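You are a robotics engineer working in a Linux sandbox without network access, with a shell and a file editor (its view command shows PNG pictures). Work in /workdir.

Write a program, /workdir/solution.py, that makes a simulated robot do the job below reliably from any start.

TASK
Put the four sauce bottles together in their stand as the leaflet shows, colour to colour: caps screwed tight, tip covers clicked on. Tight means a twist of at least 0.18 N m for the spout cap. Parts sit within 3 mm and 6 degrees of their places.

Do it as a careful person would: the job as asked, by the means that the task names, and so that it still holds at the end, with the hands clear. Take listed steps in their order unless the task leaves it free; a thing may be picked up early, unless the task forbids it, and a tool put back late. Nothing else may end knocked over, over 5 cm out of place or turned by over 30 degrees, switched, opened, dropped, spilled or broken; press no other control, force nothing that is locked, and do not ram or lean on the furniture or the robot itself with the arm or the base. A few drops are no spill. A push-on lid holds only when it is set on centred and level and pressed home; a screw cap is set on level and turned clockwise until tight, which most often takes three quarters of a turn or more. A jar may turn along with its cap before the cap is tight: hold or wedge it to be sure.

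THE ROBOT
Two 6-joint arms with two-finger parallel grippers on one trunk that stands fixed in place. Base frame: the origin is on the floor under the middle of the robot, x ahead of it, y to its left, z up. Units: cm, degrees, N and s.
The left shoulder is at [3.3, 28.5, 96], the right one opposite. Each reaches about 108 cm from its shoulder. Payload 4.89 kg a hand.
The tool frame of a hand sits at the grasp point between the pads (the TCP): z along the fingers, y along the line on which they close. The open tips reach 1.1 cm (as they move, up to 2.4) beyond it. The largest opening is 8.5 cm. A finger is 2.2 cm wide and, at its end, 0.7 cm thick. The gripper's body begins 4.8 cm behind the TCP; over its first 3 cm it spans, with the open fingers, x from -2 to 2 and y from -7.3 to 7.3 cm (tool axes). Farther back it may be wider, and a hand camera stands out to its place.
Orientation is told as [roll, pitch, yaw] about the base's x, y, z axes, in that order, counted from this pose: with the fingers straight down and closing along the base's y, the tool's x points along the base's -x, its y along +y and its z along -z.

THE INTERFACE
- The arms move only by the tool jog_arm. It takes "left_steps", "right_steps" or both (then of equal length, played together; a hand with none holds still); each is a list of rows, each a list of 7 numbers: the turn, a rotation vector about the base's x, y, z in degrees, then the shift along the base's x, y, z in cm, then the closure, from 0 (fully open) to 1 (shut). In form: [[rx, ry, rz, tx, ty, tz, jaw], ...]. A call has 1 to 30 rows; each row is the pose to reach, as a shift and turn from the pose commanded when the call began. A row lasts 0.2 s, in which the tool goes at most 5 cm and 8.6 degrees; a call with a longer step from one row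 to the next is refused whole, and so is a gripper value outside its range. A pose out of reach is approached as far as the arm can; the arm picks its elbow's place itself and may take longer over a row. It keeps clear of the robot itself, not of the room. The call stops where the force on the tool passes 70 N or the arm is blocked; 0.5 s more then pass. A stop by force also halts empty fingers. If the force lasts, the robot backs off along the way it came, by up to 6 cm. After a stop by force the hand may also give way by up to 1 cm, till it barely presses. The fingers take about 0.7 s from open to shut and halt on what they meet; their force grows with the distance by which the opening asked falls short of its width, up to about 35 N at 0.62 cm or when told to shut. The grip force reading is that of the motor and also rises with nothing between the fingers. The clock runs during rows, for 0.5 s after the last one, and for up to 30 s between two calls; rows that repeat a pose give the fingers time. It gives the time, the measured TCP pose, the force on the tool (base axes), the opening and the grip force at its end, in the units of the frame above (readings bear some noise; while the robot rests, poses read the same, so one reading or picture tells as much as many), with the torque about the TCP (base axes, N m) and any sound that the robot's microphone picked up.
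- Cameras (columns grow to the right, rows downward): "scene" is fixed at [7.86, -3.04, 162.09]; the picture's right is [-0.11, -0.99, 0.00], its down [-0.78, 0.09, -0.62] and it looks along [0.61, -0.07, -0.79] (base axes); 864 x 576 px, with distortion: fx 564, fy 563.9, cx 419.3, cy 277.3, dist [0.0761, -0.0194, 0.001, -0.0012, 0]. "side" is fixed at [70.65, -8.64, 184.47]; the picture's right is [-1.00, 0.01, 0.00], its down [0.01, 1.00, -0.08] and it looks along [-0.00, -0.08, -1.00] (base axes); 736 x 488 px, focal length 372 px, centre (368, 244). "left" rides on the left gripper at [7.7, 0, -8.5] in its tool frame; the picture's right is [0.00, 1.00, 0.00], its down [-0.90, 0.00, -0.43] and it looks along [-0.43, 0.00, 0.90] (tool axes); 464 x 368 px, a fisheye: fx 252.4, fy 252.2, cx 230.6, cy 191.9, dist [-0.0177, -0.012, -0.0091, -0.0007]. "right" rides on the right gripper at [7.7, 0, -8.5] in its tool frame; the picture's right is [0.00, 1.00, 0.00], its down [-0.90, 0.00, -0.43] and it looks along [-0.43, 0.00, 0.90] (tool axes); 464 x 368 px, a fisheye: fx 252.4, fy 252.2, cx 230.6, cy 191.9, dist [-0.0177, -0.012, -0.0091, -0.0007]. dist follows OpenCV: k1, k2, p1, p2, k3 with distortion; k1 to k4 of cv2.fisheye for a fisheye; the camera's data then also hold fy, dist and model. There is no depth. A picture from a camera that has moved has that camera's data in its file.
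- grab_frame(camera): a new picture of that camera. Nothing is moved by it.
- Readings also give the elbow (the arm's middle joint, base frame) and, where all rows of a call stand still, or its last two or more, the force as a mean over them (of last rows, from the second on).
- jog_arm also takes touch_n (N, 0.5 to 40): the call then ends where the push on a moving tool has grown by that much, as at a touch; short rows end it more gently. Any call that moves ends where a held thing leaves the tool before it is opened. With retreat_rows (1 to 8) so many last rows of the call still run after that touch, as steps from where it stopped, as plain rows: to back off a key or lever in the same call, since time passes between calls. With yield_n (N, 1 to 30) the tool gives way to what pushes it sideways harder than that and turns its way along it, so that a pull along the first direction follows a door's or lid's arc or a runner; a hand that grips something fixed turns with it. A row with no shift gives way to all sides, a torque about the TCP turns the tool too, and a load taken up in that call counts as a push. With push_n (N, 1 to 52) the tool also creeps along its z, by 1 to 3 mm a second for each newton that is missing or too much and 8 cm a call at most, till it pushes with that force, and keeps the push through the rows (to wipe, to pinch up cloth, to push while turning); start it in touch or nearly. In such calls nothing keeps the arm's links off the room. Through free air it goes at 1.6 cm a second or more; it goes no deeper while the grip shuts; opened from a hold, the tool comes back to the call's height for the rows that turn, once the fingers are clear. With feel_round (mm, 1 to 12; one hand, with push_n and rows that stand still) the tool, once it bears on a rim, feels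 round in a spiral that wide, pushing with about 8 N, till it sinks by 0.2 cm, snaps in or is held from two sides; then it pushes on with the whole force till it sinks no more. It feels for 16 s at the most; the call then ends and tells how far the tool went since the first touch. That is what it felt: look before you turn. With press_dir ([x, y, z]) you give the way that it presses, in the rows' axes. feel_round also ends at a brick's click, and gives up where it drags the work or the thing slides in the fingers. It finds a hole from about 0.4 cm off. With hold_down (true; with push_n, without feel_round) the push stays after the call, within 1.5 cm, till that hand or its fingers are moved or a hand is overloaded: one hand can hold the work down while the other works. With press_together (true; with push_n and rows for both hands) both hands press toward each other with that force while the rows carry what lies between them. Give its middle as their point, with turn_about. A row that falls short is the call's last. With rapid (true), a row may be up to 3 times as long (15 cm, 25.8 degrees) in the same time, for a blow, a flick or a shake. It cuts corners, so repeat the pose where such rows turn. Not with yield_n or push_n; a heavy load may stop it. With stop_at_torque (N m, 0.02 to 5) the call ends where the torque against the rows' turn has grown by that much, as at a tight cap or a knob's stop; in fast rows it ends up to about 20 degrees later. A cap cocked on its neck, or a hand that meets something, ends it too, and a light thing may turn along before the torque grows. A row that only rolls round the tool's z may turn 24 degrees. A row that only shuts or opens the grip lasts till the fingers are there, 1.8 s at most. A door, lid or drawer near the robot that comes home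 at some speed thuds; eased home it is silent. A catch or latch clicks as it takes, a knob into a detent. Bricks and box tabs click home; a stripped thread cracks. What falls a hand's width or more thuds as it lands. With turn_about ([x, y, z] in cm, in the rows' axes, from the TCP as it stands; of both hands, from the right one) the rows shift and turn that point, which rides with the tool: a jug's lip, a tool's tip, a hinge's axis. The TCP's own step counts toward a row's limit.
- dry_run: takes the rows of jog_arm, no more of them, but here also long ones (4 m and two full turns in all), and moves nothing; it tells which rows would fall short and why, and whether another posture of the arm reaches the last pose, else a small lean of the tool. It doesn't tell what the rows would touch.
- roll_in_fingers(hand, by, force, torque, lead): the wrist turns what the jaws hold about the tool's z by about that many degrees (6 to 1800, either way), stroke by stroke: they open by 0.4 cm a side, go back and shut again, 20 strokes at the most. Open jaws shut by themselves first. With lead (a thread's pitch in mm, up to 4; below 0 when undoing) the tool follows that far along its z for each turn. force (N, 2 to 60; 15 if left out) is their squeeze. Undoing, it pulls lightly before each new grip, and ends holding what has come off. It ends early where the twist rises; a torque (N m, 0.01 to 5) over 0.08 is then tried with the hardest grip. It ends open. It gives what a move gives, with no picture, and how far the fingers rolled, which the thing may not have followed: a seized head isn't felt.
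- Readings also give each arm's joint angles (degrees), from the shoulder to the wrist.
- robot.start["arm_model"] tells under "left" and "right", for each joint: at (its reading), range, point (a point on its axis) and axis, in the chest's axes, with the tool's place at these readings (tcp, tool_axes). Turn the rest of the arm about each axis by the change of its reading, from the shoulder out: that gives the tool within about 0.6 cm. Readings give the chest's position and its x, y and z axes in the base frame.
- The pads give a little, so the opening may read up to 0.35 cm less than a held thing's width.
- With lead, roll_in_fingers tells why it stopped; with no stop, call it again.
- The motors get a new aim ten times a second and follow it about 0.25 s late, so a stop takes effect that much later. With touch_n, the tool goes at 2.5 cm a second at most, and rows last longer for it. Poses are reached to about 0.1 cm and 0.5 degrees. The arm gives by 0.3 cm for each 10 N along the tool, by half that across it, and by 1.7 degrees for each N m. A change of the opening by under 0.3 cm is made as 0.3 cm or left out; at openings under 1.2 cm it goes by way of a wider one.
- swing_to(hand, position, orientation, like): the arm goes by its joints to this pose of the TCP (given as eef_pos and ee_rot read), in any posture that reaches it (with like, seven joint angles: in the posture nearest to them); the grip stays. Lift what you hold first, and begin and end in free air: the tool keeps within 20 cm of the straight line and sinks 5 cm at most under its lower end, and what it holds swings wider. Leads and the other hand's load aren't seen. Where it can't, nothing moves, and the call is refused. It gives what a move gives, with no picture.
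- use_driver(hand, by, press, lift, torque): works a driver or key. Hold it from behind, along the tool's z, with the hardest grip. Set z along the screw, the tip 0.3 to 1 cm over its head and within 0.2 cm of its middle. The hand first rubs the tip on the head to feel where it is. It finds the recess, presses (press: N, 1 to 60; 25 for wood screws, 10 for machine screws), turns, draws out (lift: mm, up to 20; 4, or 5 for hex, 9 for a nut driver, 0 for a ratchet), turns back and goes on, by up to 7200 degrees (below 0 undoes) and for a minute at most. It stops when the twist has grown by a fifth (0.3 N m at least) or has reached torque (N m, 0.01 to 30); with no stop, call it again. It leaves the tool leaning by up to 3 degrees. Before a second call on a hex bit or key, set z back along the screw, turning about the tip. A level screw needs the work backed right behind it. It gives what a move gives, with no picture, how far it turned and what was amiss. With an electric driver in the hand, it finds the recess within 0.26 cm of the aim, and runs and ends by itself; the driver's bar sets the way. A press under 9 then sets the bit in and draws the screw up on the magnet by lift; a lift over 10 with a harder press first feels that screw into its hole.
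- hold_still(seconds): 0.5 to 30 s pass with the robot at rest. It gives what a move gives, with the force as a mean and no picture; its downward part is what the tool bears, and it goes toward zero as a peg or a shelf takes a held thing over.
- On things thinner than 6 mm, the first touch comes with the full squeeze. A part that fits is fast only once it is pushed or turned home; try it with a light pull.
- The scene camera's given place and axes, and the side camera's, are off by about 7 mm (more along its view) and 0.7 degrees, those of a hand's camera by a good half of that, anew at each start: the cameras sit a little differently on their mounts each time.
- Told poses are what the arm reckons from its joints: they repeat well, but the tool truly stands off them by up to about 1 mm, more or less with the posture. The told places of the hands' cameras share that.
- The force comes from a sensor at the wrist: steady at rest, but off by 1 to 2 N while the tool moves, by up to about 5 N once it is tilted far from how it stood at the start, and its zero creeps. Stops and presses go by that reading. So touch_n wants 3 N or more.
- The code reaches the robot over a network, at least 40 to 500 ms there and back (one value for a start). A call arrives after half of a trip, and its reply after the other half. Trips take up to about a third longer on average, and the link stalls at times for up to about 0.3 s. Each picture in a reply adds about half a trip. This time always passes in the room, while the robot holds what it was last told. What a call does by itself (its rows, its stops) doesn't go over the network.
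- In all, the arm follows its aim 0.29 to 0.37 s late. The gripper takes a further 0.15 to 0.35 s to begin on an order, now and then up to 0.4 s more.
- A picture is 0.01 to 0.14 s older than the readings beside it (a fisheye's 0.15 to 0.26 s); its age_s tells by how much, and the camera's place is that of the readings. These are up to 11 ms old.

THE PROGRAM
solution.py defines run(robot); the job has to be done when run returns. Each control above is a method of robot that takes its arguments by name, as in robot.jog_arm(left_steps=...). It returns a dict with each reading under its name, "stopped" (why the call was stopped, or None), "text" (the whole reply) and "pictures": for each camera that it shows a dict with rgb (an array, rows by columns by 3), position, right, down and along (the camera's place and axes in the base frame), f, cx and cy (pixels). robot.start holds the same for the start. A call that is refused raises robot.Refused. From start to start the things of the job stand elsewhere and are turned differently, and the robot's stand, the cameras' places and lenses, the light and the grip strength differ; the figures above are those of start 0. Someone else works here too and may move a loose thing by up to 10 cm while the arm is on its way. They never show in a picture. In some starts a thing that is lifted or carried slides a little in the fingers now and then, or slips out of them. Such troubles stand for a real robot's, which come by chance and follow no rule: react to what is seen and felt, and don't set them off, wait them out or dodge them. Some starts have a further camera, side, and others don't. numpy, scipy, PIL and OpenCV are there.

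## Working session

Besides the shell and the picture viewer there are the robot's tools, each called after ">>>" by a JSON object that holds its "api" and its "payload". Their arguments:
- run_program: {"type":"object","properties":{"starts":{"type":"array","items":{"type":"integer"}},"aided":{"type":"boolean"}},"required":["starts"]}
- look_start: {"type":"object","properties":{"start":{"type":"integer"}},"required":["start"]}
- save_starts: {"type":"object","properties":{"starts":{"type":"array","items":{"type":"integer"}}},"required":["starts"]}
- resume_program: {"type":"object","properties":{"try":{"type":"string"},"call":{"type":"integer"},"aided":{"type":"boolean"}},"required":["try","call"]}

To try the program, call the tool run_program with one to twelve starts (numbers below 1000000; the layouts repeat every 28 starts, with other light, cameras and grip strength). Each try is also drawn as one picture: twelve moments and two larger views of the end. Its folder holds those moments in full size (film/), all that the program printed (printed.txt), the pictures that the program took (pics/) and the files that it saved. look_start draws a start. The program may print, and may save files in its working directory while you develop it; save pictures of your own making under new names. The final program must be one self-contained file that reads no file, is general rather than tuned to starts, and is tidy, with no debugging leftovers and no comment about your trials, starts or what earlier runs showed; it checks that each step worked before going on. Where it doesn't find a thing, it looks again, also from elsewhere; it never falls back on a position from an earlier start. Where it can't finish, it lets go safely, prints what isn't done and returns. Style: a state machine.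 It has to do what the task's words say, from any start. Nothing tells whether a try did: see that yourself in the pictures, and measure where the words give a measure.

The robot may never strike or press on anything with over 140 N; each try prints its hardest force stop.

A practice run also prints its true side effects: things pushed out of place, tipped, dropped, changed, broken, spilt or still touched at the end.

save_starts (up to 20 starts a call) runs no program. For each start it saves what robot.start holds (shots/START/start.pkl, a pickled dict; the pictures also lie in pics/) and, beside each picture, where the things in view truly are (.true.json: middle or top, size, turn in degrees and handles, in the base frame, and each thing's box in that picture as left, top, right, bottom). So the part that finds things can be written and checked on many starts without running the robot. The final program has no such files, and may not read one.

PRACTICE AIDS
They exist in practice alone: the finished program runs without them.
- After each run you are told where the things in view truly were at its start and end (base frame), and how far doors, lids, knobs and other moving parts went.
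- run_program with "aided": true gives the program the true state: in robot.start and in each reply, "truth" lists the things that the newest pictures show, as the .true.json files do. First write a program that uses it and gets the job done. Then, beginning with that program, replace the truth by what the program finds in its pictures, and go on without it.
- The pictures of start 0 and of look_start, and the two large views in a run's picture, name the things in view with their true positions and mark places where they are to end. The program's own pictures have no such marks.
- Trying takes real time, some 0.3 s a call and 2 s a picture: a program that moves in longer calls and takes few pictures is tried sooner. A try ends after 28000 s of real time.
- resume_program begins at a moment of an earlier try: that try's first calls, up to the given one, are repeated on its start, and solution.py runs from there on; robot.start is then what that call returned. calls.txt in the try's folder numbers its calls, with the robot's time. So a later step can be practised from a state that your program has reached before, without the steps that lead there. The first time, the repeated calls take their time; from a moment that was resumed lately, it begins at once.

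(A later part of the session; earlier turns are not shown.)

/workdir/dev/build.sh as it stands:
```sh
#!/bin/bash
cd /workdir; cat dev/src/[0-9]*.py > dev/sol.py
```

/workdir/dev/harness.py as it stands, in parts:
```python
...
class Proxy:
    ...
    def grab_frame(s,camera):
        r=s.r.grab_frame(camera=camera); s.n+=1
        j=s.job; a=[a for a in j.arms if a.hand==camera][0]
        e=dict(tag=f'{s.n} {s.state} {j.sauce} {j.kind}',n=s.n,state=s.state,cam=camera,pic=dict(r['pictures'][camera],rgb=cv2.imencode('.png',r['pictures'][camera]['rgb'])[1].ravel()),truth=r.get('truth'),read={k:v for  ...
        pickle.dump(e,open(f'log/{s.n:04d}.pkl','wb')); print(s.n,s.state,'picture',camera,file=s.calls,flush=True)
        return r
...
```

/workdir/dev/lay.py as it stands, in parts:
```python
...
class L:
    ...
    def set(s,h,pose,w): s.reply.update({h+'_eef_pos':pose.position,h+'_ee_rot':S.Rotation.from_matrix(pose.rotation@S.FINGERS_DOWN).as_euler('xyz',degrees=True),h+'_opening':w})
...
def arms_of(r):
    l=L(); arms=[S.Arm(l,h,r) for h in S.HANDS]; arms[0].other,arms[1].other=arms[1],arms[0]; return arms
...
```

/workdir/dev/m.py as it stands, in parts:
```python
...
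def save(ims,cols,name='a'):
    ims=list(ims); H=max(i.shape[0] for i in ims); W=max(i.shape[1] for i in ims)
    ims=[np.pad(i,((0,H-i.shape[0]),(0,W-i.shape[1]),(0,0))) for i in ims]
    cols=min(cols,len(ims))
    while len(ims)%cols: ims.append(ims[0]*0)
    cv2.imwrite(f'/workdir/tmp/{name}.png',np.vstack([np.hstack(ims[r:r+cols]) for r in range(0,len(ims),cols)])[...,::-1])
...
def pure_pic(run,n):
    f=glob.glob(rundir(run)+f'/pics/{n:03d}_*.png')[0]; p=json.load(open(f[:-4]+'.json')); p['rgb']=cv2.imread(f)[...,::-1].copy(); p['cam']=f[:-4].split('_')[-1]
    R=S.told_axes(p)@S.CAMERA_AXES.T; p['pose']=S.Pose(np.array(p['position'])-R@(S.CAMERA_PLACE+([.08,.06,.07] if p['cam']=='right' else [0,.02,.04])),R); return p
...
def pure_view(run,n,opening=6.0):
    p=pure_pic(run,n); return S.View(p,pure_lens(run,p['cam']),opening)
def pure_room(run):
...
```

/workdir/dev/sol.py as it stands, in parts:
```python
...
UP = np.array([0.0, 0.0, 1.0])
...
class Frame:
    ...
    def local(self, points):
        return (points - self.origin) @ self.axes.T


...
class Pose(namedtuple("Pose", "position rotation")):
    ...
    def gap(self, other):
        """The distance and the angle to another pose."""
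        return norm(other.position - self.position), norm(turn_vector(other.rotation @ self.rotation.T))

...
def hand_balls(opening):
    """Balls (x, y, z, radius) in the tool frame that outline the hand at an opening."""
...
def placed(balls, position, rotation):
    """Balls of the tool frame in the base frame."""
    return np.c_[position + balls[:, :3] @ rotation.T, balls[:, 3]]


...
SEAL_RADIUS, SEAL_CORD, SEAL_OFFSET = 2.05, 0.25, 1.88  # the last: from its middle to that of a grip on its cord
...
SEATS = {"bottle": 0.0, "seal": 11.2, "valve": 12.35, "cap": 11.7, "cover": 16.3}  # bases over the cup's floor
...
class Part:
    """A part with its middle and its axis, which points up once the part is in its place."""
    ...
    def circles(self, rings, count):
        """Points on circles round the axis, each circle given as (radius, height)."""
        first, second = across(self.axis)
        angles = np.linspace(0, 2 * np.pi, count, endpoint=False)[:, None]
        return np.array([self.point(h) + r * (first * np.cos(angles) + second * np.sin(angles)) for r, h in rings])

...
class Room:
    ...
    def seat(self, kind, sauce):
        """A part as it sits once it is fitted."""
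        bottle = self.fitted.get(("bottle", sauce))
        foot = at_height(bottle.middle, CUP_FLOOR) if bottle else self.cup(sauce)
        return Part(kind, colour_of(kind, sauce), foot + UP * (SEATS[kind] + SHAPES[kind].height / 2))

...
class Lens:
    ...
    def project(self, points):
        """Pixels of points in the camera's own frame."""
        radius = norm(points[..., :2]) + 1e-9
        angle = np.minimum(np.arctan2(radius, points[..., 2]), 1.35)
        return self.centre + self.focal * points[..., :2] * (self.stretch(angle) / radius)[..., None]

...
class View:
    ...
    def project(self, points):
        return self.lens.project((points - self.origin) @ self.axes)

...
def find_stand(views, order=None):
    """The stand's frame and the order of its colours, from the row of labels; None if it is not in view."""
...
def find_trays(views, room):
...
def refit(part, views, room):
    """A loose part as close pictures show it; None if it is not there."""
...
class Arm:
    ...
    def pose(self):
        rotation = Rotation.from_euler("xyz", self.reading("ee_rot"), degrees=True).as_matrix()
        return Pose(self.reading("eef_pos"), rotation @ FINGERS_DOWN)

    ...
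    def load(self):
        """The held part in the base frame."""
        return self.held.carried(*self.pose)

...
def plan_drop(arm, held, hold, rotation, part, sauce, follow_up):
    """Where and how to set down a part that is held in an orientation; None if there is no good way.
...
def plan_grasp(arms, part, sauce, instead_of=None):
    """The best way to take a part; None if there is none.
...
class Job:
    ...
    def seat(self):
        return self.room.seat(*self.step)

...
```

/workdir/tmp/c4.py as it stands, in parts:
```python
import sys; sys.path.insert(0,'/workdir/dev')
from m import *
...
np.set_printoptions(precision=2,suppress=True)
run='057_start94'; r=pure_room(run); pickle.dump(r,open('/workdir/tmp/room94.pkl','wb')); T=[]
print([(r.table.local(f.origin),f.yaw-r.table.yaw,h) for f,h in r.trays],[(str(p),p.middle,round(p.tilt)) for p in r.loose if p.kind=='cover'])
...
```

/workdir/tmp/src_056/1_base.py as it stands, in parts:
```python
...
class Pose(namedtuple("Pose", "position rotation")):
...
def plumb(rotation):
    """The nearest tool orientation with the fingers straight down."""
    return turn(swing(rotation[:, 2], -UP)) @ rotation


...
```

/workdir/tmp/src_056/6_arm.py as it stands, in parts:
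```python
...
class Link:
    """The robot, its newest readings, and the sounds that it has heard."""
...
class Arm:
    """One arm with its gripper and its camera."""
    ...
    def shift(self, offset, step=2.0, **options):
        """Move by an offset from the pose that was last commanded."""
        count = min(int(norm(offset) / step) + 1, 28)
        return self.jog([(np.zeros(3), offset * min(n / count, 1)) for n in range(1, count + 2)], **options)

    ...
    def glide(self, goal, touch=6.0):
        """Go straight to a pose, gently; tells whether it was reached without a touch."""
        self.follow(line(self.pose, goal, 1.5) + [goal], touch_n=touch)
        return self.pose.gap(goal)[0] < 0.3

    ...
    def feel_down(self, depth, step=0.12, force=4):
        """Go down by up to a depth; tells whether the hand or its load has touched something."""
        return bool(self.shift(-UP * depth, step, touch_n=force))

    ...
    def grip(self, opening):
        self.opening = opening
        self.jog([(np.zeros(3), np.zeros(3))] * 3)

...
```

View /workdir/tmp/a.png

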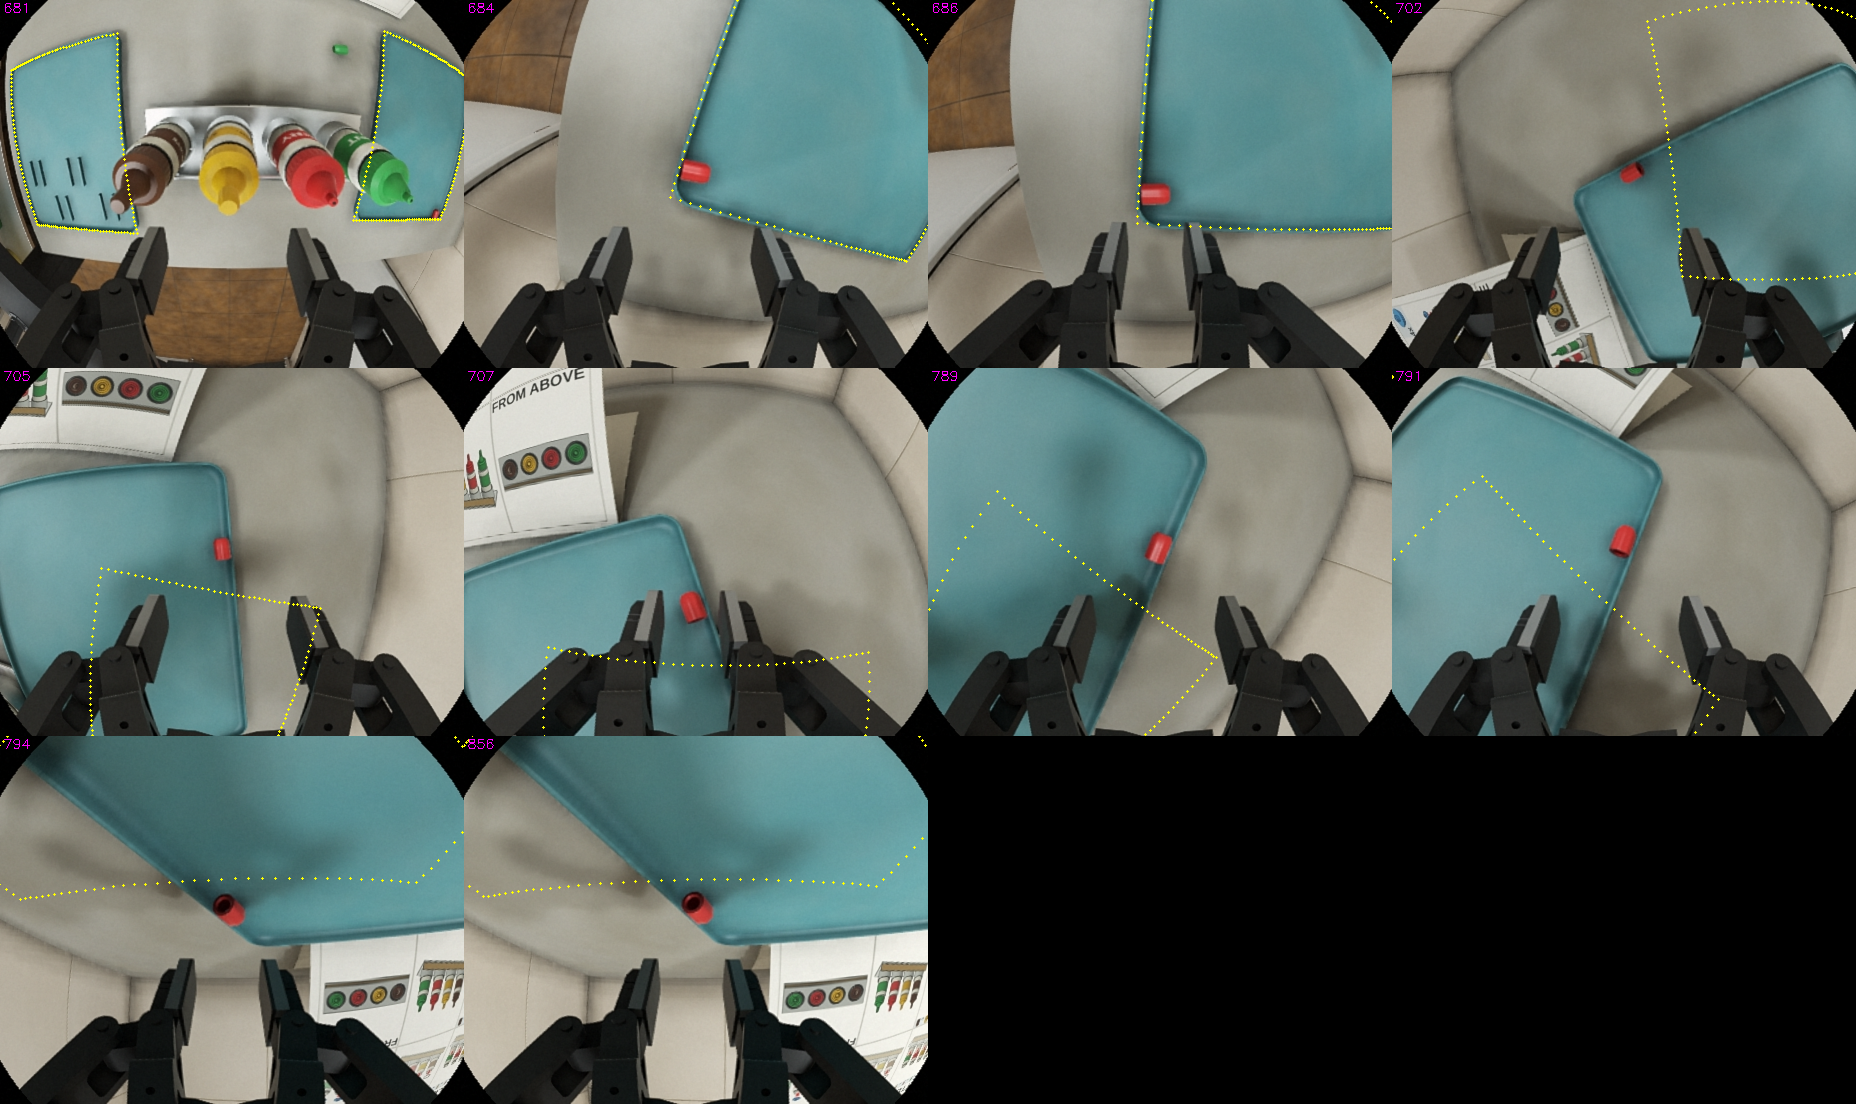

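```bash
cd /workdir/dev; cat > /workdir/tmp/c5.py <<'E'
import sys; sys.path.insert(0,'/workdir/dev'); sys.argv=sys.argv[:1]
from lay import *
from sol import *
np.set_printoptions(precision=2,suppress=True)
run='057_start94'; r=pickle.load(open('/workdir/tmp/room94.pkl','rb'))
V=lambda *ns,w=6.0:[pure_view(run,n,w) for n in ns]
print('stand0',r.stand.origin,r.stand.yaw)
for ns in ((663,665),(698,700)):
    f=find_stand(V(*ns),r.order); print(ns,f and (f[0].origin,f[0].yaw))
print([(r.table.local(f.origin),f.yaw-r.table.yaw,h) for f,h in find_trays(V(698,700,718,721,730,735),r)])
p=[p for p in r.loose if str(p)=='red cover'][0]
r.loose=[q for q in r.loose if q.kind=='cover' and q.colour in('red','green')]
for k in SEATS:
    for s in r.order:
        if k!='cover' or s in('brown','yellow'): r.fitted[k,s]=r.seat(k,s)
q=refit(p,V(686,w=3)+V(684),r); r.loose[r.loose.index(p)]=q; print(q.middle,q.axis,r.trays[0][0].local(q.middle),r.trays[0][1])
arms=arms_of(r); P=pure_pic(run,686)['pose']; arms[0].link.set('right',P,3.0)
g=plan_grasp(arms[:1],q,'red'); print(g.hold,g.purpose,g.cost,g.pose.lean,g.approach.gap(P),g.pose.position)
for w in (g.hold.opening,g.hold.width): print(r.trays[0][0].local(placed(hand_balls(w),*g.pose)[:,:3])[[7,8,42,43]])
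d=plan_drop(g.arm,g.held,g.hold,g.pose.rotation,q,'red',True); print(r.table.local(d.pose.position),g.pose.gap(d.pose))
E
./py /workdir/tmp/c5.py; grep -n "grab_frame" ../runs/057_start94/calls.txt | tail -42 | head -8; sed -n '636,660p' ../runs/057_start94/calls.txt; ls ../runs/057_start94/film
```

```text
stand0 [ 73.11 -14.12  72.  ] -45.12007059153862
(663, 665) (array([ 73.05, -14.06,  72.  ]), np.float64(-45.14056406274917))
(698, 700) (array([ 70.65, -11.21,  72.  ]), np.float64(-41.943663191527094))
[(array([62.68, 33.22,  0.  ]), np.float64(15.945395469665527), array([11.95, 15.41])), (array([16.87, 23.36,  0.  ]), np.float64(23.247270584106445), array([ 6.46, 17.45]))]
[ 91.06 -47.73  73.26] [ 0.67  0.74 -0.  ] [-13.46  -9.08   1.26] [14.94 11.72]
Hold(use='move', height=0.9, width=1.8, opening=2.8, depth=-0.3, skew=90) move 32.153432801354576 0.00011459347208369784 (np.float64(0.03286590914920184), np.float64(1.0164342479372337)) [ 91.06 -47.73  76.08]
[[-12.06  -8.96   1.69]
 [-11.37  -8.89   1.69]
 [-14.85  -9.21   1.69]
 [-15.55  -9.27   1.69]]
[[-12.56  -9.     1.64]
 [-11.87  -8.94   1.64]
 [-14.36  -9.16   1.64]
 [-15.05  -9.23   1.64]]
[53.    9.    3.58] (np.float64(27.36553784899849), np.float64(120.00000000006615))
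622:622 1389.3 s grab_frame
625:625 1396.1 s grab_frame
627:627 1398.7 s grab_frame
638:638 1427.9 s grab_frame
640:640 1432.1 s grab_frame
642:642 1436.2 s grab_frame
645:645 1445.7 s grab_frame
647:647 1449.1 s grab_frame
636 1425.1 s jog_arm
637 1427.8 s jog_arm
638 1427.9 s grab_frame
639 1432.0 s jog_arm
640 1432.1 s grab_frame
641 1436.1 s jog_arm
642 1436.2 s grab_frame
643 1441.4 s jog_arm
644 1445.5 s jog_arm
645 1445.7 s grab_frame
646 1449.0 s jog_arm
647 1449.1 s grab_frame
648 1451.2 s jog_arm
649 1454.0 s jog_arm
650 1455.8 s jog_arm
651 1457.4 s jog_arm
652 1462.7 s jog_arm
653 1467.5 s jog_arm
654 1468.7 s jog_arm
655 1473.7 s jog_arm
656 1478.5 s jog_arm
657 1481.1 s jog_arm
658 1481.2 s grab_frame
659 1486.1 s jog_arm
660 1488.1 s jog_arm
00_0s.png
01_68s.png
02_103s.png
03_173s.png
04_271s.png
05_431s.png
06_601s.png
07_836s.png
08_1036s.png
09_1278s.png
10_1498s.png
11_1822s.png
```

```bash
cd /workdir/dev; cat > /workdir/tmp/c6.py <<'E'
import sys; sys.path.insert(0,'/workdir/dev'); sys.argv=sys.argv[:1]
from lay import *
from sol import *
np.set_printoptions(precision=2,suppress=True)
run='057_start96'
if not os.path.exists('/workdir/tmp/room96.pkl'): pickle.dump(pure_room(run),open('/workdir/tmp/room96.pkl','wb'))
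r=pickle.load(open('/workdir/tmp/room96.pkl','rb'))
V=lambda *ns,w=6.0:[pure_view(run,n,w) for n in ns]
r.loose=[q for q in r.loose if q.kind not in('bottle','seal')]
for k in ('bottle','seal'):
    for s in r.order:
        if k!='seal' or s!='green': r.fitted[k,s]=r.seat(k,s)
p=Part('seal','black',[79.6,-5.4,72.9],UP+0.35*r.stand.v); print('truth',r.stand.local(p.middle))
arms=arms_of(r); T=[]
for a,b,c in ((273,275,277),(287,290,292),(299,303,305),(313,316,0),(321,323,0),(327,330,333),(342,345,348),(355,358,0)):
    q=refit(p,V(a,b),r); print(a,'stereo',r.stand.local(q.middle),q.axis@r.stand.axes.T,round(q.tilt))
    if c:
        q=refit(q,V(c,w=1.8),r); q=refit(q,V(c,w=1.8)+V(a,b),r); print('   all',r.stand.local(q.middle),q.axis@r.stand.axes.T,round(q.tilt))
    P=pure_pic(run,c or b)['pose']; arms[0].link.set('right',P,1.8 if c else 6.0)
    g=plan_grasp(arms[:1],q,'green'); print('   ',tuple(g.hold),g.purpose,round(g.cost,1),'lean',round(g.pose.lean),np.array(g.approach.gap(P)),'tip',r.stand.local(g.pose.position+g.pose.rotation[:,2]*2.45),'closing',g.pose.rotation[:,1]@r.stand.axes.T,'fwd',g.pose.rotation[:,2]@r.stand.axes.T)
    r.failed_grasps.append(g); p=q
    if c:
        v=V(c,w=1.8)[0]; c0=v.project(q.middle[None])[0].round().astype(int); K=3; H=60
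        im=cv2.resize(pure_pic(run,c)['rgb'][c0[1]-H:c0[1]+H,c0[0]-H:c0[0]+H],None,fx=K,fy=K,interpolation=cv2.INTER_CUBIC); im=(255*(im/255)**.6).astype(np.uint8)
        for pts,col in ((q.circles([(SEAL_RADIUS,SEAL_CORD)],24)[0],(255,0,0)),(placed(hand_balls(g.hold.opening),*g.pose)[[0,1,7,8,14,15,35,36,42,43,49,50],:3],(0,255,0))):
            for x,y in ((v.project(pts)-c0+H+.5)*K): cv2.circle(im,(int(x),int(y)),2,col,-1)
        T.append(im)
save(T,5)
E
./py /workdir/tmp/c6.py
```

```text
truth [3.42 5.94 0.9 ]
273 stereo [4.06 6.76 0.78] [-0.21 -0.15  0.97] 15
   all [4.19 7.   0.62] [-0.07  0.17  0.98] 10
    ('fit', 0.25, 0.75, 1.8, -0.1, 0) fit 6.2 lean 10 [ 0.15 18.24] tip [3.46 8.72 0.46] closing [-0.38  0.91 -0.18] fwd [ 0.07 -0.17 -0.98]
287 stereo [3.1  6.59 1.44] [-0.03  0.58  0.82] 35
   all [3.19 6.35 0.96] [0.05 0.34 0.94] 20
    ('fit', 0.25, 0.75, 1.6, 0.25, 0) fit 8.3 lean 18 [ 0.82 20.89] tip [1.44 5.63 1.12] closing [ 0.92  0.34 -0.17] fwd [-0.07 -0.3  -0.95]
299 stereo [3.26 6.01 1.11] [-0.21  0.36  0.91] 25
   all [3.28 6.01 0.94] [-0.11  0.32  0.94] 20
    ('fit', 0.25, 0.75, 1.6, 0.25, 0) fit 7.9 lean 20 [ 3.26 16.92] tip [4.98 5.19 1.23] closing [-0.89  0.39 -0.24] fwd [ 0.11 -0.33 -0.94]
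313 stereo [3.6  5.98 1.13] [0.09 0.24 0.97] 15
    ('fit', 0.25, 0.75, 1.6, 0.25, 0) fit 6.4 lean 14 [  8.25 100.9 ] tip [3.75 7.73 0.5 ] closing [ 0.09  0.97 -0.25] fwd [-0.02 -0.24 -0.97]
321 stereo [3.54 6.01 1.27] [0.01 0.27 0.96] 16
    ('fit', 0.25, 0.75, 1.6, 0.25, 0) fit 7.2 lean 16 [ 14.12 167.82] tip [2.69 7.56 0.67] closing [ 0.45 -0.86  0.24] fwd [-0.01 -0.27 -0.96]
327 stereo [3.58 6.   1.2 ] [0.03 0.27 0.96] 16
   all [3.54 6.01 1.09] [-0.02  0.25  0.97] 15
    ('fit', 0.25, 0.75, 1.6, 0.25, 0) fit 6.9 lean 13 [ 2.6  85.97] tip [4.75 7.34 0.59] closing [-0.65 -0.74  0.18] fwd [-0.02 -0.22 -0.98]
342 stereo [3.46 5.88 1.24] [0.06 0.29 0.95] 17
   all [3.47 5.95 1.05] [0.1  0.38 0.92] 23
    ('fit', 0.25, 0.75, 1.6, 0.25, 0) raise 14.3 lean 15 [0.14 1.48] tip [1.63 6.36 0.89] closing [ 0.97 -0.25  0.  ] fwd [-0.07 -0.25 -0.97]
355 stereo [3.32 5.93 1.15] [-0.19  0.39  0.9 ] 26
    ('fit', 0.25, 0.75, 1.8, -0.1, 0) fit 9.2 lean 23 [13.08 88.88] tip [1.86 4.77 1.53] closing [-0.76 -0.64  0.11] fwd [ 0.16 -0.36 -0.92]
```

View /workdir/tmp/a.png

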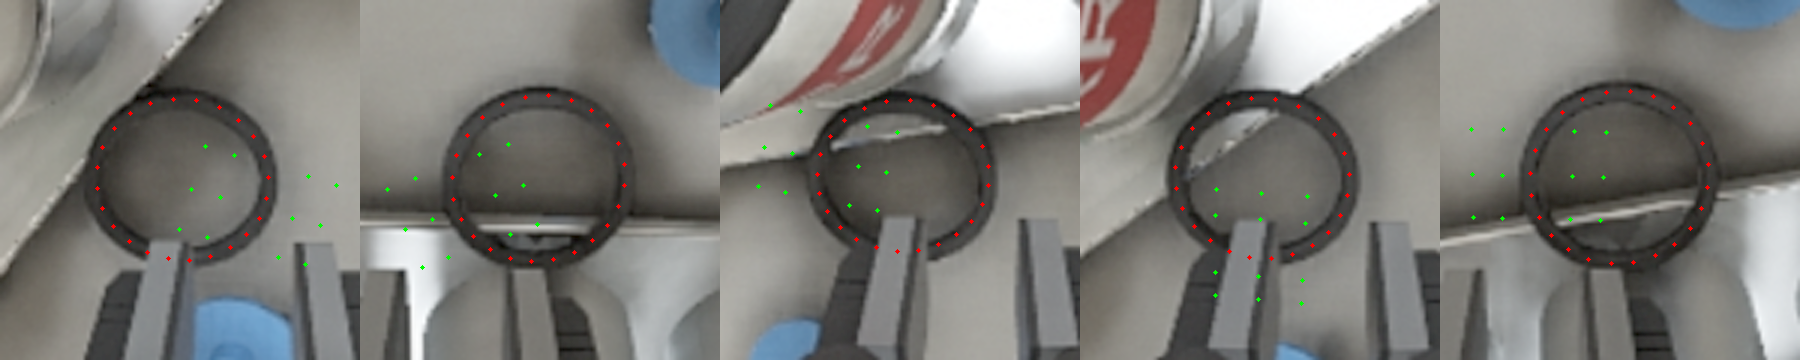

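```bash
cd /workdir/dev; cat use.sh harness.py; grep -n "class Lens" -A22 sol.py
```

```text
#!/bin/bash
# use.sh 'keyword arguments of harness.run'
cd /workdir; dev/build.sh
cat > solution.py <<F
import sys; sys.path.insert(0,'/workdir/dev')
import harness
def run(robot): harness.run(robot,$1)
F
"""Development wrapper: logs calls, pictures and truth, saves the job at each step for resuming."""
import sys, os, pickle, time, traceback, glob
sys.path.insert(0,'/workdir/dev')
import numpy as np
import sol as S
np.set_printoptions(precision=2,suppress=True,linewidth=200)
import copyreg, cv2
copyreg.pickle(S.Shape,lambda x:(eval,("__import__('sol').SHAPES[%r]"%min(S.SHAPES,key=lambda k:abs(S.SHAPES[k].height-x.height)),)))
copyreg.pickle(S.Arm,lambda a:(str,(a.hand,)))
class Proxy:
    def __init__(s,r,n=0):
        s.r=r; s.start=r.start; s.Refused=r.Refused; s.n=n; s.calls=open('trace.txt','w'); s.job=None; s.state=''; s.last=r.start; s.k=0; s.t0=time.time()
        os.makedirs('log',exist_ok=True)
    def jog_arm(s,**kw):
        s.k+=1
        if s.k>s.most or time.time()-s.t0>s.secs: raise Stop
        kw=s.inject(kw)
        L=s.r.jog_arm(**kw); s.n+=1; s.last=L
        h='left' if 'left_steps' in kw else 'right'; rows=kw[h+'_steps']
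        ex=[l for l in L['text'].split('\n') if l.startswith('heard')]
        print(s.n,s.state,h[0],len(rows),np.round(rows[-1],2),{k:(np.round(v,2) if k=='turn_about' else v) for k,v in kw.items() if 'steps' not in k},'->',L[h+'_eef_pos'],L[h+'_ee_rot'],'F',L[h+'_wrist_force'],'T',L[h+'_wrist_torque'],'w',L[h+'_opening'],L['stopped'] or '',ex or '','t',L['t'],file=s.calls,flush=True)
        if (ex and 'snap' not in ex[0]) or 'held thing' in str(L['stopped']) and s.state not in('push_seal','let_go'): print('   ',s.n,s.state,ex,str(L['stopped'])[:60])
        return L
    def inject(s,kw):
        "test of the recoveries: let go of the load on the way"
        j=s.job; h='left' if 'left_steps' in kw else 'right'; rows=kw[h+'_steps']; a=[a for a in j.arms if a.hand==h][0]
        first=s.before=='pick_up'; s.before=s.state
        if not(first and a.held and s.state in('bring','set_aside') and len(rows)>=8 and len(kw)==1 and s.drop.get(j.kind,0)>0 and j.setbacks[j.step]<1): return kw
        s.drop[j.kind]-=1; n=int(s.rng.integers(2,min(len(rows)-2,9))); c=max(0,1-(a.width+0.9)/8.53); out=rows[:n]
        if j.kind=='bottle':
            out=rows[:min(n,6)]; w=a.pose.rotation[:,0]*s.rng.choice([-1,1])
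            out+=[list(map(float,S.turn_vector(S.turn(w*7*k)@S.turn(out[-1][:3]))))+out[-1][3:] for k in range(1,8)]; out+=[out[-1][:6]+[0.0]]*5
        else: out+=[r[:6]+[c] for r in rows[n:n+2]]; out+=[out[-1]]*3
        out+=[out[-1][:6]+[1.0]]*5; print('    injected drop',s.n+1,j.kind)
        return {h+'_steps':out}
    def grab_frame(s,camera):
        r=s.r.grab_frame(camera=camera); s.n+=1
        j=s.job; a=[a for a in j.arms if a.hand==camera][0]
        e=dict(tag=f'{s.n} {s.state} {j.sauce} {j.kind}',n=s.n,state=s.state,cam=camera,pic=dict(r['pictures'][camera],rgb=cv2.imencode('.png',r['pictures'][camera]['rgb'])[1].ravel()),truth=r.get('truth'),read={k:v for k,v in s.last.items() if k not in('pictures','text','truth')},kind=j.kind,sauce=j.sauce,part=j.part,held=a.held,room=j.room,mount=None if a.lens is None else (a.lens.mount,a.lens.white,a.lens.offset))
        pickle.dump(e,open(f'log/{s.n:04d}.pkl','wb')); print(s.n,s.state,'picture',camera,file=s.calls,flush=True)
        return r
STATES='survey next_step find_part search pick_up set_aside bring set_on let_go hook_on level_seal push_seal run_down click_on check_fit hold_bottle tighten recover finish give_up'.split()
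class Stop(Exception): pass
def run(robot,resume=None,until=None,limit=None,verbose=True,most=1800,secs=4000,only=None,drop={},hook=None):
    P=Proxy(robot); P.drop=dict(drop); P.before=''; P.rng=np.random.default_rng(int(abs(robot.start['right_eef_pos'][0])*100)); P.most=most; P.secs=secs; job=S.Job(P); P.job=job
    if resume:
        d=pickle.load(open(glob.glob(f'/workdir/runs/{resume[0]}*/log/job{resume[1]:04d}.pkl')[0],'rb')); P.n=resume[1]
        job.room.__dict__.update(d['room'].__dict__); job.tight=d['tight']
        for a,(lens,op) in zip(job.arms,d['arms']): a.lens=lens; a.opening=op
    if hook: exec(hook,dict(job=job,room=job.room,S=S,np=np))
    def wrap(name):
        f=getattr(S.Job,name)
        def g():
            P.state=name
            if name=='next_step':
                pickle.dump(dict(room=job.room,tight=job.tight,arms=[(a.lens,a.opening) for a in job.arms]),open(f'log/job{P.n:04d}.pkl','wb'))
            n=P.n; r=f(job)
            if name=='next_step':
                if verbose: print(f'[{P.n}] {job.sauce} {job.kind} t={P.last["t"]}',flush=True)
                if until and job.kind==until: raise Stop
            if name=='find_part' and job.grasp and verbose and r and r.__name__=='pick_up':
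                g=job.grasp; print('   ',n,job.part.middle,'tilt %.0f az %.0f'%(job.part.tilt,S.azimuth_of(job.part.axis)),g.arm.hand,g.purpose,S.HOLDS[job.kind].index(g.hold),'lean %.0f'%g.pose.lean)
            if name=='survey' and only:
                def hard(x):
                    G=[S.plan_grasp(job.arms,p,x) for p in job.room.loose if p.colour==x and p.kind in('cap','cover')]
                    return max(g.cost if g else 99 for g in G)
                job.abandoned=set(sorted(S.SAUCES,key=hard)[:4-only])
            if name=='search': print('   ',n,'search')
            if limit and sum(job.setbacks.values())>=limit: raise Stop
            return r
        g.__name__=name; setattr(job,name,g)
    for n in [n for n in dir(S.Job) if n in STATES or n in getattr(S,'MORE',())]: wrap(n)
    if resume: job.survey=job.next_step
    try: job.run()
    except Stop: print('stopped by harness')
    except Exception: traceback.print_exc(file=sys.stdout)
    print('calls',P.n,'t',P.last['t'],'cpu %.0f'%time.process_time(),'setbacks',sum(job.setbacks.values()))
522:class Lens:
523-    """The fisheye of a hand camera, and how it truly sits on its mount."""
524-
525-    def __init__(self, picture):
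526-        self.focal = np.array([picture["f"], picture.get("fy", picture["f"])])
527-        self.centre = np.array([picture["cx"], picture["cy"]])
528-        self.bend = picture["dist"]
529-        self.size = np.array(picture["rgb"].shape[1::-1])
530-        self.offset = np.zeros(3)  # from the told place to CAMERA_PLACE, in the camera's axes
531-        self.mount = np.zeros(6)  # from there to the true place and axes
532-        self.white = np.ones(3, np.float32)
533-        pixels = np.dstack(np.meshgrid(*map(np.arange, self.size)))
534-        self.field = self.rays(pixels)[..., 2] > cos(radians(WIDEST_VIEW))
535-        self.field[[0, -1]] = self.field[:, [0, -1]] = False
536-
537-    def stretch(self, angle):
538-        return angle * (1 + sum(k * angle ** (2 * n + 2) for n, k in enumerate(self.bend)))
539-
540-    def rays(self, pixels):
541-        offset, angles = (pixels - self.centre) / self.focal, np.linspace(0, 1.35, 400)
542-        angle = np.interp(norm(offset), self.stretch(angles), angles)[..., None]
543-        return np.concatenate([unit(offset) * np.sin(angle), np.cos(angle)], -1)
544-
```

```bash
cd /workdir; cat > solution.py <<'E'
import sys; sys.path.insert(0,'/workdir/dev')
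import numpy as np, sol as S
def run(robot):
    link=S.Link(robot); arm=S.Arm(link,'right',None); arm.opening=2.8
    def show(t):
        r=link.reply; print(t,r['right_eef_pos'],'w',r['right_opening'],'F',r['right_wrist_force'],'T',r['right_wrist_torque'],r['stopped'])
    def still(t):
        link.reply=robot.hold_still(seconds=1.0); show(t+' still')
    show('start'); still('start'); still('start')
    arm.glide(S.Pose(np.array([91.06,-47.73,76.08]),S.plumb(arm.pose.rotation))); show('glide')
    arm.feel_down(0.7,step=0.06); show('feel')
    arm.grip(0.0); show('grip'); still('grip')
    arm.shift(S.UP*1.0); show('up1'); still('up1')
    arm.shift(S.UP*3.5); show('up'); still('up'); still('up')
    robot.grab_frame(camera='right'); robot.grab_frame(camera='scene')
    arm.shift(-S.UP*4.4); arm.grip(2.8); arm.shift(S.UP*4.4); show('empty'); still('empty')
E
```

```text
(no output)
```

>>> {"api": "resume_program", "payload": {"try": "057_start94", "call": 646}}

```text
start 94: the program ran to its end; ended at 1488 s after 18 calls; force stops 0; side effects: none; picture: runs/058_start94/film.png
truly, at the start (base frame, cm): bottle stand middle [73.0, -14.1, 74.4], turned -45.0 degrees; chocolate bottle middle [54.0, 10.7, 79.1], turned -45.0 degrees; neck seal middle [45.1, 8.9, 73.6], turned -45.0 degrees; drip valve middle [72.3, -39.4, 73.0], turned 29.0 degrees; caramel bottle middle [40.0, -4.7, 78.5], turned -28.0 degrees; neck seal middle [51.5, 2.5, 73.6], turned -45.0 degrees; drip valve middle [94.4, -32.6, 73.6], turned -47.0 degrees; berry bottle middle [57.1, -15.1, 78.5], turned 46.0 degrees; neck seal middle [43.7, 1.1, 73.6], turned -45.0 degrees; drip valve middle [88.3, -33.5, 73.6], turned -47.0 degrees; mint bottle middle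 [76.1, 0.9, 78.5], turned 67.0 degrees; neck seal middle [50.8, -5.2, 73.6], turned -45.0 degrees; drip valve middle [95.0, -56.4, 73.0], turned -139.0 degrees; spout cap middle [103.6, -24.1, 75.3], turned -47.0 degrees; tip cover middle [77.7, -43.6, 72.7], turned -13.0 degrees; spout cap middle [84.2, -8.0, 74.2], turned -74.0 degrees
truly, at the end (base frame, cm): bottle stand middle [70.5, -11.2, 74.4], turned -42.0 degrees; chocolate bottle middle [63.2, -3.5, 79.5], turned -150.0 degrees; neck seal middle [63.3, -3.5, 84.4], turned -77.0 degrees; drip valve middle [68.5, -8.2, 86.3], turned -38.0 degrees; caramel bottle middle [68.5, -8.2, 79.5], turned -124.0 degrees; neck seal middle [79.1, -17.7, 84.4], turned -77.0 degrees; drip valve middle [73.7, -13.1, 86.3], turned -121.0 degrees; berry bottle middle [73.6, -13.0, 79.5], turned -59.0 degrees; neck seal middle [73.6, -13.1, 84.4], turned -74.0 degrees; drip valve middle [63.2, -3.5, 86.3], turned -122.0 degrees; mint bottle middle [79.0, -17.7, 79.5], turned -42.0 degrees; neck seal middle [68.6, -8.2, 84.4], turned -66.0 degrees; drip valve middle [79.0, -17.8, 86.3], turned 145.0 degrees; spout cap middle [63.2, -3.5, 87.4], turned 170.0 degrees; tip cover middle [63.2, -3.5, 90.2], turned -166.0 degrees; spout cap middle [68.5, -8.2, 87.4], turned 50.0 degrees
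start [105.2, -20.25, 78.44] w 2.76 F [1.2, 0.9, -1.2] T [0.1, 0.0, 0.16] None
start still [105.2, -20.24, 78.45] w 2.76 F [1.2, 0.8, -1.3] T [0.1, 0.0, 0.17] None
start still [105.2, -20.24, 78.45] w 2.76 F [1.4, 1.0, -1.1] T [0.08, 0.03, 0.17] None
glide [91.06, -47.79, 76.12] w 2.76 F [0.8, 0.8, -1.2] T [-0.11, 0.12, 0.0] None
feel [91.04, -47.78, 75.37] w 2.76 F [0.5, 0.7, -1.0] T [-0.1, 0.08, 0.01] None
grip [91.08, -47.68, 75.38] w 0.0 F [0.6, 0.0, -0.6] T [0.01, 0.09, 0.0] None
grip still [91.08, -47.69, 75.38] w 0.0 F [0.9, 0.0, -0.7] T [0.0, 0.13, 0.0] None
up1 [91.08, -47.68, 76.4] w 0.0 F [0.3, 0.2, -1.2] T [-0.04, 0.04, 0.0] None
up1 still [91.08, -47.68, 76.4] w 0.0 F [0.5, 0.1, -1.3] T [-0.04, 0.06, 0.0] None
up [91.08, -47.7, 79.9] w 0.0 F [0.0, -0.2, -1.8] T [0.06, -0.01, 0.0] None
up still [91.08, -47.7, 79.89] w 0.0 F [0.0, -0.3, -1.6] T [0.07, -0.01, 0.0] None
up still [91.08, -47.7, 79.89] w 0.0 F [0.2, -0.4, -1.6] T [0.08, 0.01, -0.01] None
empty [91.05, -47.66, 79.87] w 2.81 F [0.5, 0.0, -1.4] T [0.01, 0.06, 0.0] None
empty still [91.05, -47.66, 79.86] w 2.81 F [0.8, -0.2, -1.7] T [0.04, 0.09, 0.0] None
```

```bash
cd /workdir/dev; cp ../tmp/good_056.py ../solution.py; sed -n 596,670p sol.py; cat drops.py; cat hk_drop.py hk_seal.py; cat sub.py
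```

```text
        palm = grid([-1.5, 1.5], [-3.2, -1.6, 0], [-4.8, -7.5])
        mask = np.zeros(self.size[::-1], np.uint8)
        for corners, side in product((pad, backing, links, palm), (1, -1)):
            hull = cv2.convexHull(self.project_tool(corners * [1, side, 1]).round().astype(np.int32))
            cv2.fillConvexPoly(mask, hull, 1)
        return morph(mask, cv2.MORPH_DILATE, 3)


class View:
    """A hand camera's picture, with its pixels sorted by colour."""

    def __init__(self, picture, lens, opening):
        self.lens = lens
        self.origin = picture["position"] + told_axes(picture) @ (lens.offset + lens.mount[:3])
        self.axes = told_axes(picture) @ turn(lens.mount[3:])
        self.open = lens.field & ~lens.gripper_mask(opening)
        self.rgb = cv2.GaussianBlur(picture["rgb"].astype(np.float32), (0, 0), 0.6) / lens.white
        hue, saturation, value = cv2.split(cv2.cvtColor(self.rgb, cv2.COLOR_RGB2HSV))
        hue = (hue + 30) % 360 - 30
        self.layers = np.sqrt(np.moveaxis(self.rgb, -1, 0))
        self.light = np.log(self.rgb[..., 1:].mean(-1) + 12)
        self.chroma = saturation * value / 100
        self.tints, self.colours, self.known_blobs = {}, {}, {}
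        for name, (low, high) in HUES.items():
            self.tints[name] = (hue >= low) & (hue < high) & self.open & (saturation > 0.11)
            tinted = self.tints[name] & (saturation > 0.16) & (self.chroma > 0.04)
            strong = morph(tinted & (saturation > 0.3) & (self.chroma > 0.09), cv2.MORPH_OPEN, 2)
            self.colours[name] = morph(strong, cv2.MORPH_DILATE, 5) & tinted

    def project(self, points):
        return self.lens.project((points - self.origin) @ self.axes)

    def rays(self, pixels):
        return self.lens.rays(pixels) @ self.axes.T

    def under(self, mask, pixels):
        pixels = np.clip(pixels.round().astype(int), 0, self.lens.size - 1)
        return mask[pixels[..., 1], pixels[..., 0]]

    def shows(self, points, colour=None):
        """Whether points lie in the open part of the picture, and on a colour if one is given."""
        return self.under(self.colours[colour] if colour else self.open, self.project(points))

    def scale(self, point):
        """Centimetres per pixel at a point."""
        return norm(point - self.origin) / self.lens.focal[0]

    def on_level(self, rays, z):
        return self.origin + rays * ((z - self.origin[2]) / np.minimum(rays[..., 2], -0.05))[..., None]

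    def blobs(self, colour):
        if colour not in self.known_blobs:
            mask = morph(morph(self.colours[colour], cv2.MORPH_CLOSE, 3), cv2.MORPH_OPEN, 3)
            self.known_blobs[colour] = [self.blob(border) for border in borders(mask)]
        return self.known_blobs[colour]

    def blob(self, border, reach=3):
        """The blob whose border runs along the steepest edges close to a closed line of pixels."""
        free = self.under(self.open, border[:, None] + grid([-1, 0, 1], [-1, 0, 1])).all(1)
        outward = unit(np.roll(border, -2, 0) - np.roll(border, 2, 0))[:, ::-1] * [-1, 1]
        border = steepest(self.layers, border + 0.3 * outward, outward, reach)[0]
        moments = cv2.moments(border.astype(np.float32))
        middle = np.array([moments["m10"], moments["m01"]]) / max(moments["m00"], 1e-6)
        return Blob(self.rays(middle), moments["m00"] / self.lens.focal.prod(), self.rays(border[free]), free.mean())

    def silhouette(self, part):
        """The pixels that a part would cover."""
        mask = np.zeros(self.open.shape, np.uint8)
        circles = self.project(part.circles(part.shape.outline, 24)).round().astype(np.int32)
        for pair in zip(circles, circles[1:]):
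            cv2.fillConvexPoly(mask, cv2.convexHull(np.vstack(pair)), 1)
        return mask


# ------------------------------------------------------------- finding things by their edges
"drops.py kind n: plan chains for parts dropped at random places"
from lay import *
kind=sys.argv[1]; N=int(sys.argv[2]); rng=np.random.default_rng(int(sys.argv[3]) if len(sys.argv)>3 else 0)
C=Counter()
for i in range(N):
    s=28+rng.integers(28); r=pickle.loads(pickle.dumps(room_of(s)[0])); r.failed_grasps=[]; arms=arms_of(r)
    for k in S.SEATS:
        if k==kind: break
        r.loose=[p for p in r.loose if p.kind!=k]
        for x in r.order: r.fitted[k,x]=r.seat(k,x)
    sauce=r.order[rng.integers(4)]; P=[p for p in r.loose if p.kind==kind and p.colour==S.colour_of(kind,sauce)]
    if not P: continue
    p0=P[rng.integers(len(P))]; r.loose.remove(p0)
    tilt=rng.choice({'bottle':[90],'seal':[0],'valve':[143,143,180,0],'cap':[90,121],'cover':[90]}[kind])
    while True:
        t=rng.random(); c=p0.middle*(1-t)+r.cup(sauce)*t+rng.normal(0,4,3)
        p=p0.moved(c,np.sin(np.radians(tilt))*S.heading(rng.random()*360)+np.cos(np.radians(tilt))*S.UP); p=p.resting_on(r.floor_under(c)); b=p.circles([(a,h) for a,h in p.shape.outline]+([(2.5,h) for h in range(1,11)] if kind=='bottle' else []),24).reshape(-1,3)
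        if r.to_things(b).min()>0 and r.to_ground(b).min()>-0.05 and r.inside_table(b).min()>0 and (len(sys.argv)<5 or min(r.to_things(b).min(),r.to_steps(b).min()+9*(rng.random()<0.6))<float(sys.argv[4])): break
    txt=''; first=p; t0=time.time()
    for n in range(5):
        r.loose.append(p); g=S.plan_grasp(arms,p,sauce)
        if not g: txt+=' NONE'; break
        txt+=f" {g.purpose}{S.HOLDS[kind].index(g.hold)}"
        if g.purpose=='fit': break
        r.loose.remove(p); p=S.plan_drop(g.arm,g.held,g.hold,S.drop_rotation(g.pose.rotation,g.held,g.purpose),p,sauce,g.purpose=='move').part
        if p.tilt>1:
            txt+='>%d'%(round(p.tilt/10)*10)
            if kind=='valve': p=p.moved(p.middle,np.sin(np.radians(143))*S.unit(p.axis*S.FLAT)+np.cos(np.radians(143))*S.UP).resting_on(r.floor_under(p.middle))
    C[str(tilt)+txt]+=1
    if not g or g.purpose!='fit' or time.time()-t0>20: print(s,tilt,txt,r.stand.local(first.middle),'%.0f'%(S.azimuth_of(first.axis)-r.stand.yaw),'things %.1f leaflet %.1f steps %.1f'%(r.to_things(first.middle[None],[first,p])[0],r.to_leaflet(first.middle),r.to_steps(first.middle)),'%.0fs'%(time.time()-t0),flush=True)
print(kind,dict(C))
"hook: let each part of KINDS fall near the stand once"
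rng=np.random.default_rng(int(abs(job.link.reply['right_eef_pos'][0])*100)+SEED); done=set(); plain=S.Job.bring
def bring(self):
    seals=abs(room.stand.origin[0]-76.7)<0.5
    if seals and self.kind=='valve': raise __import__('harness').Stop
    if self.kind in (['seal'] if seals else KINDS) and self.step not in done:
        done.add(self.step); arm=self.arm; rot=S.plan_fitting(arm,arm.held,self.sauce)
        for _ in range(20):
            c=room.stand.local(self.seat.middle); p=room.stand.point([c[0]+rng.uniform(-6,6),rng.uniform(-6.5,7),0]); p[2]=91+4*(self.kind in('cap','cover'))
            pose=S.Pose(p-rot@arm.held.middle,rot)
            if arm.clearance([pose],6,arm.held).min()>1: break
        if not seals and len(done)%2: pose=S.hover_over(arm.held,rot,self.seat,S.LABEL_BACKDROP)
        arm.travel(pose); print('    injected drop',self.step,room.stand.local(arm.load.middle),flush=True)
        c=max(0,1-(arm.width+0.9)/8.53); arm.link.jog(**{arm.hand+'_steps':[[0,0,0,0,0,0,c]]*5+[[0,0,0,0,0,0,1.0]]*5})
    return plain(self)
S.Job.bring=bring
import sol as S, numpy as np
def install(offsets):
    f=S.Job.hook_on; it=iter(offsets)
    def hook_on(self):
        o=np.array(next(it,(0,0))+(0,),float); h=self.arm.held; o[1]*=np.sign(h.middle[1]); print('    offset',o)
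        self.arm.held=h.moved(h.middle+o); return f(self)
    S.Job.hook_on=hook_on
def sub(f,a,b):
    import glob
    f=glob.glob('/workdir/dev/src/%s*.py'%f)[0]
    s=open(f).read(); assert s.count(a)>=1,(f,a); open(f,'w').write(s.replace(a,b))
def between(f,a,b,new):
    import glob
    f=glob.glob('/workdir/dev/src/%s*.py'%f)[0]
    s=open(f).read(); i=s.index(a); j=s.index(b,i) if b else len(s); open(f,'w').write(s[:i]+new+s[j:])
```

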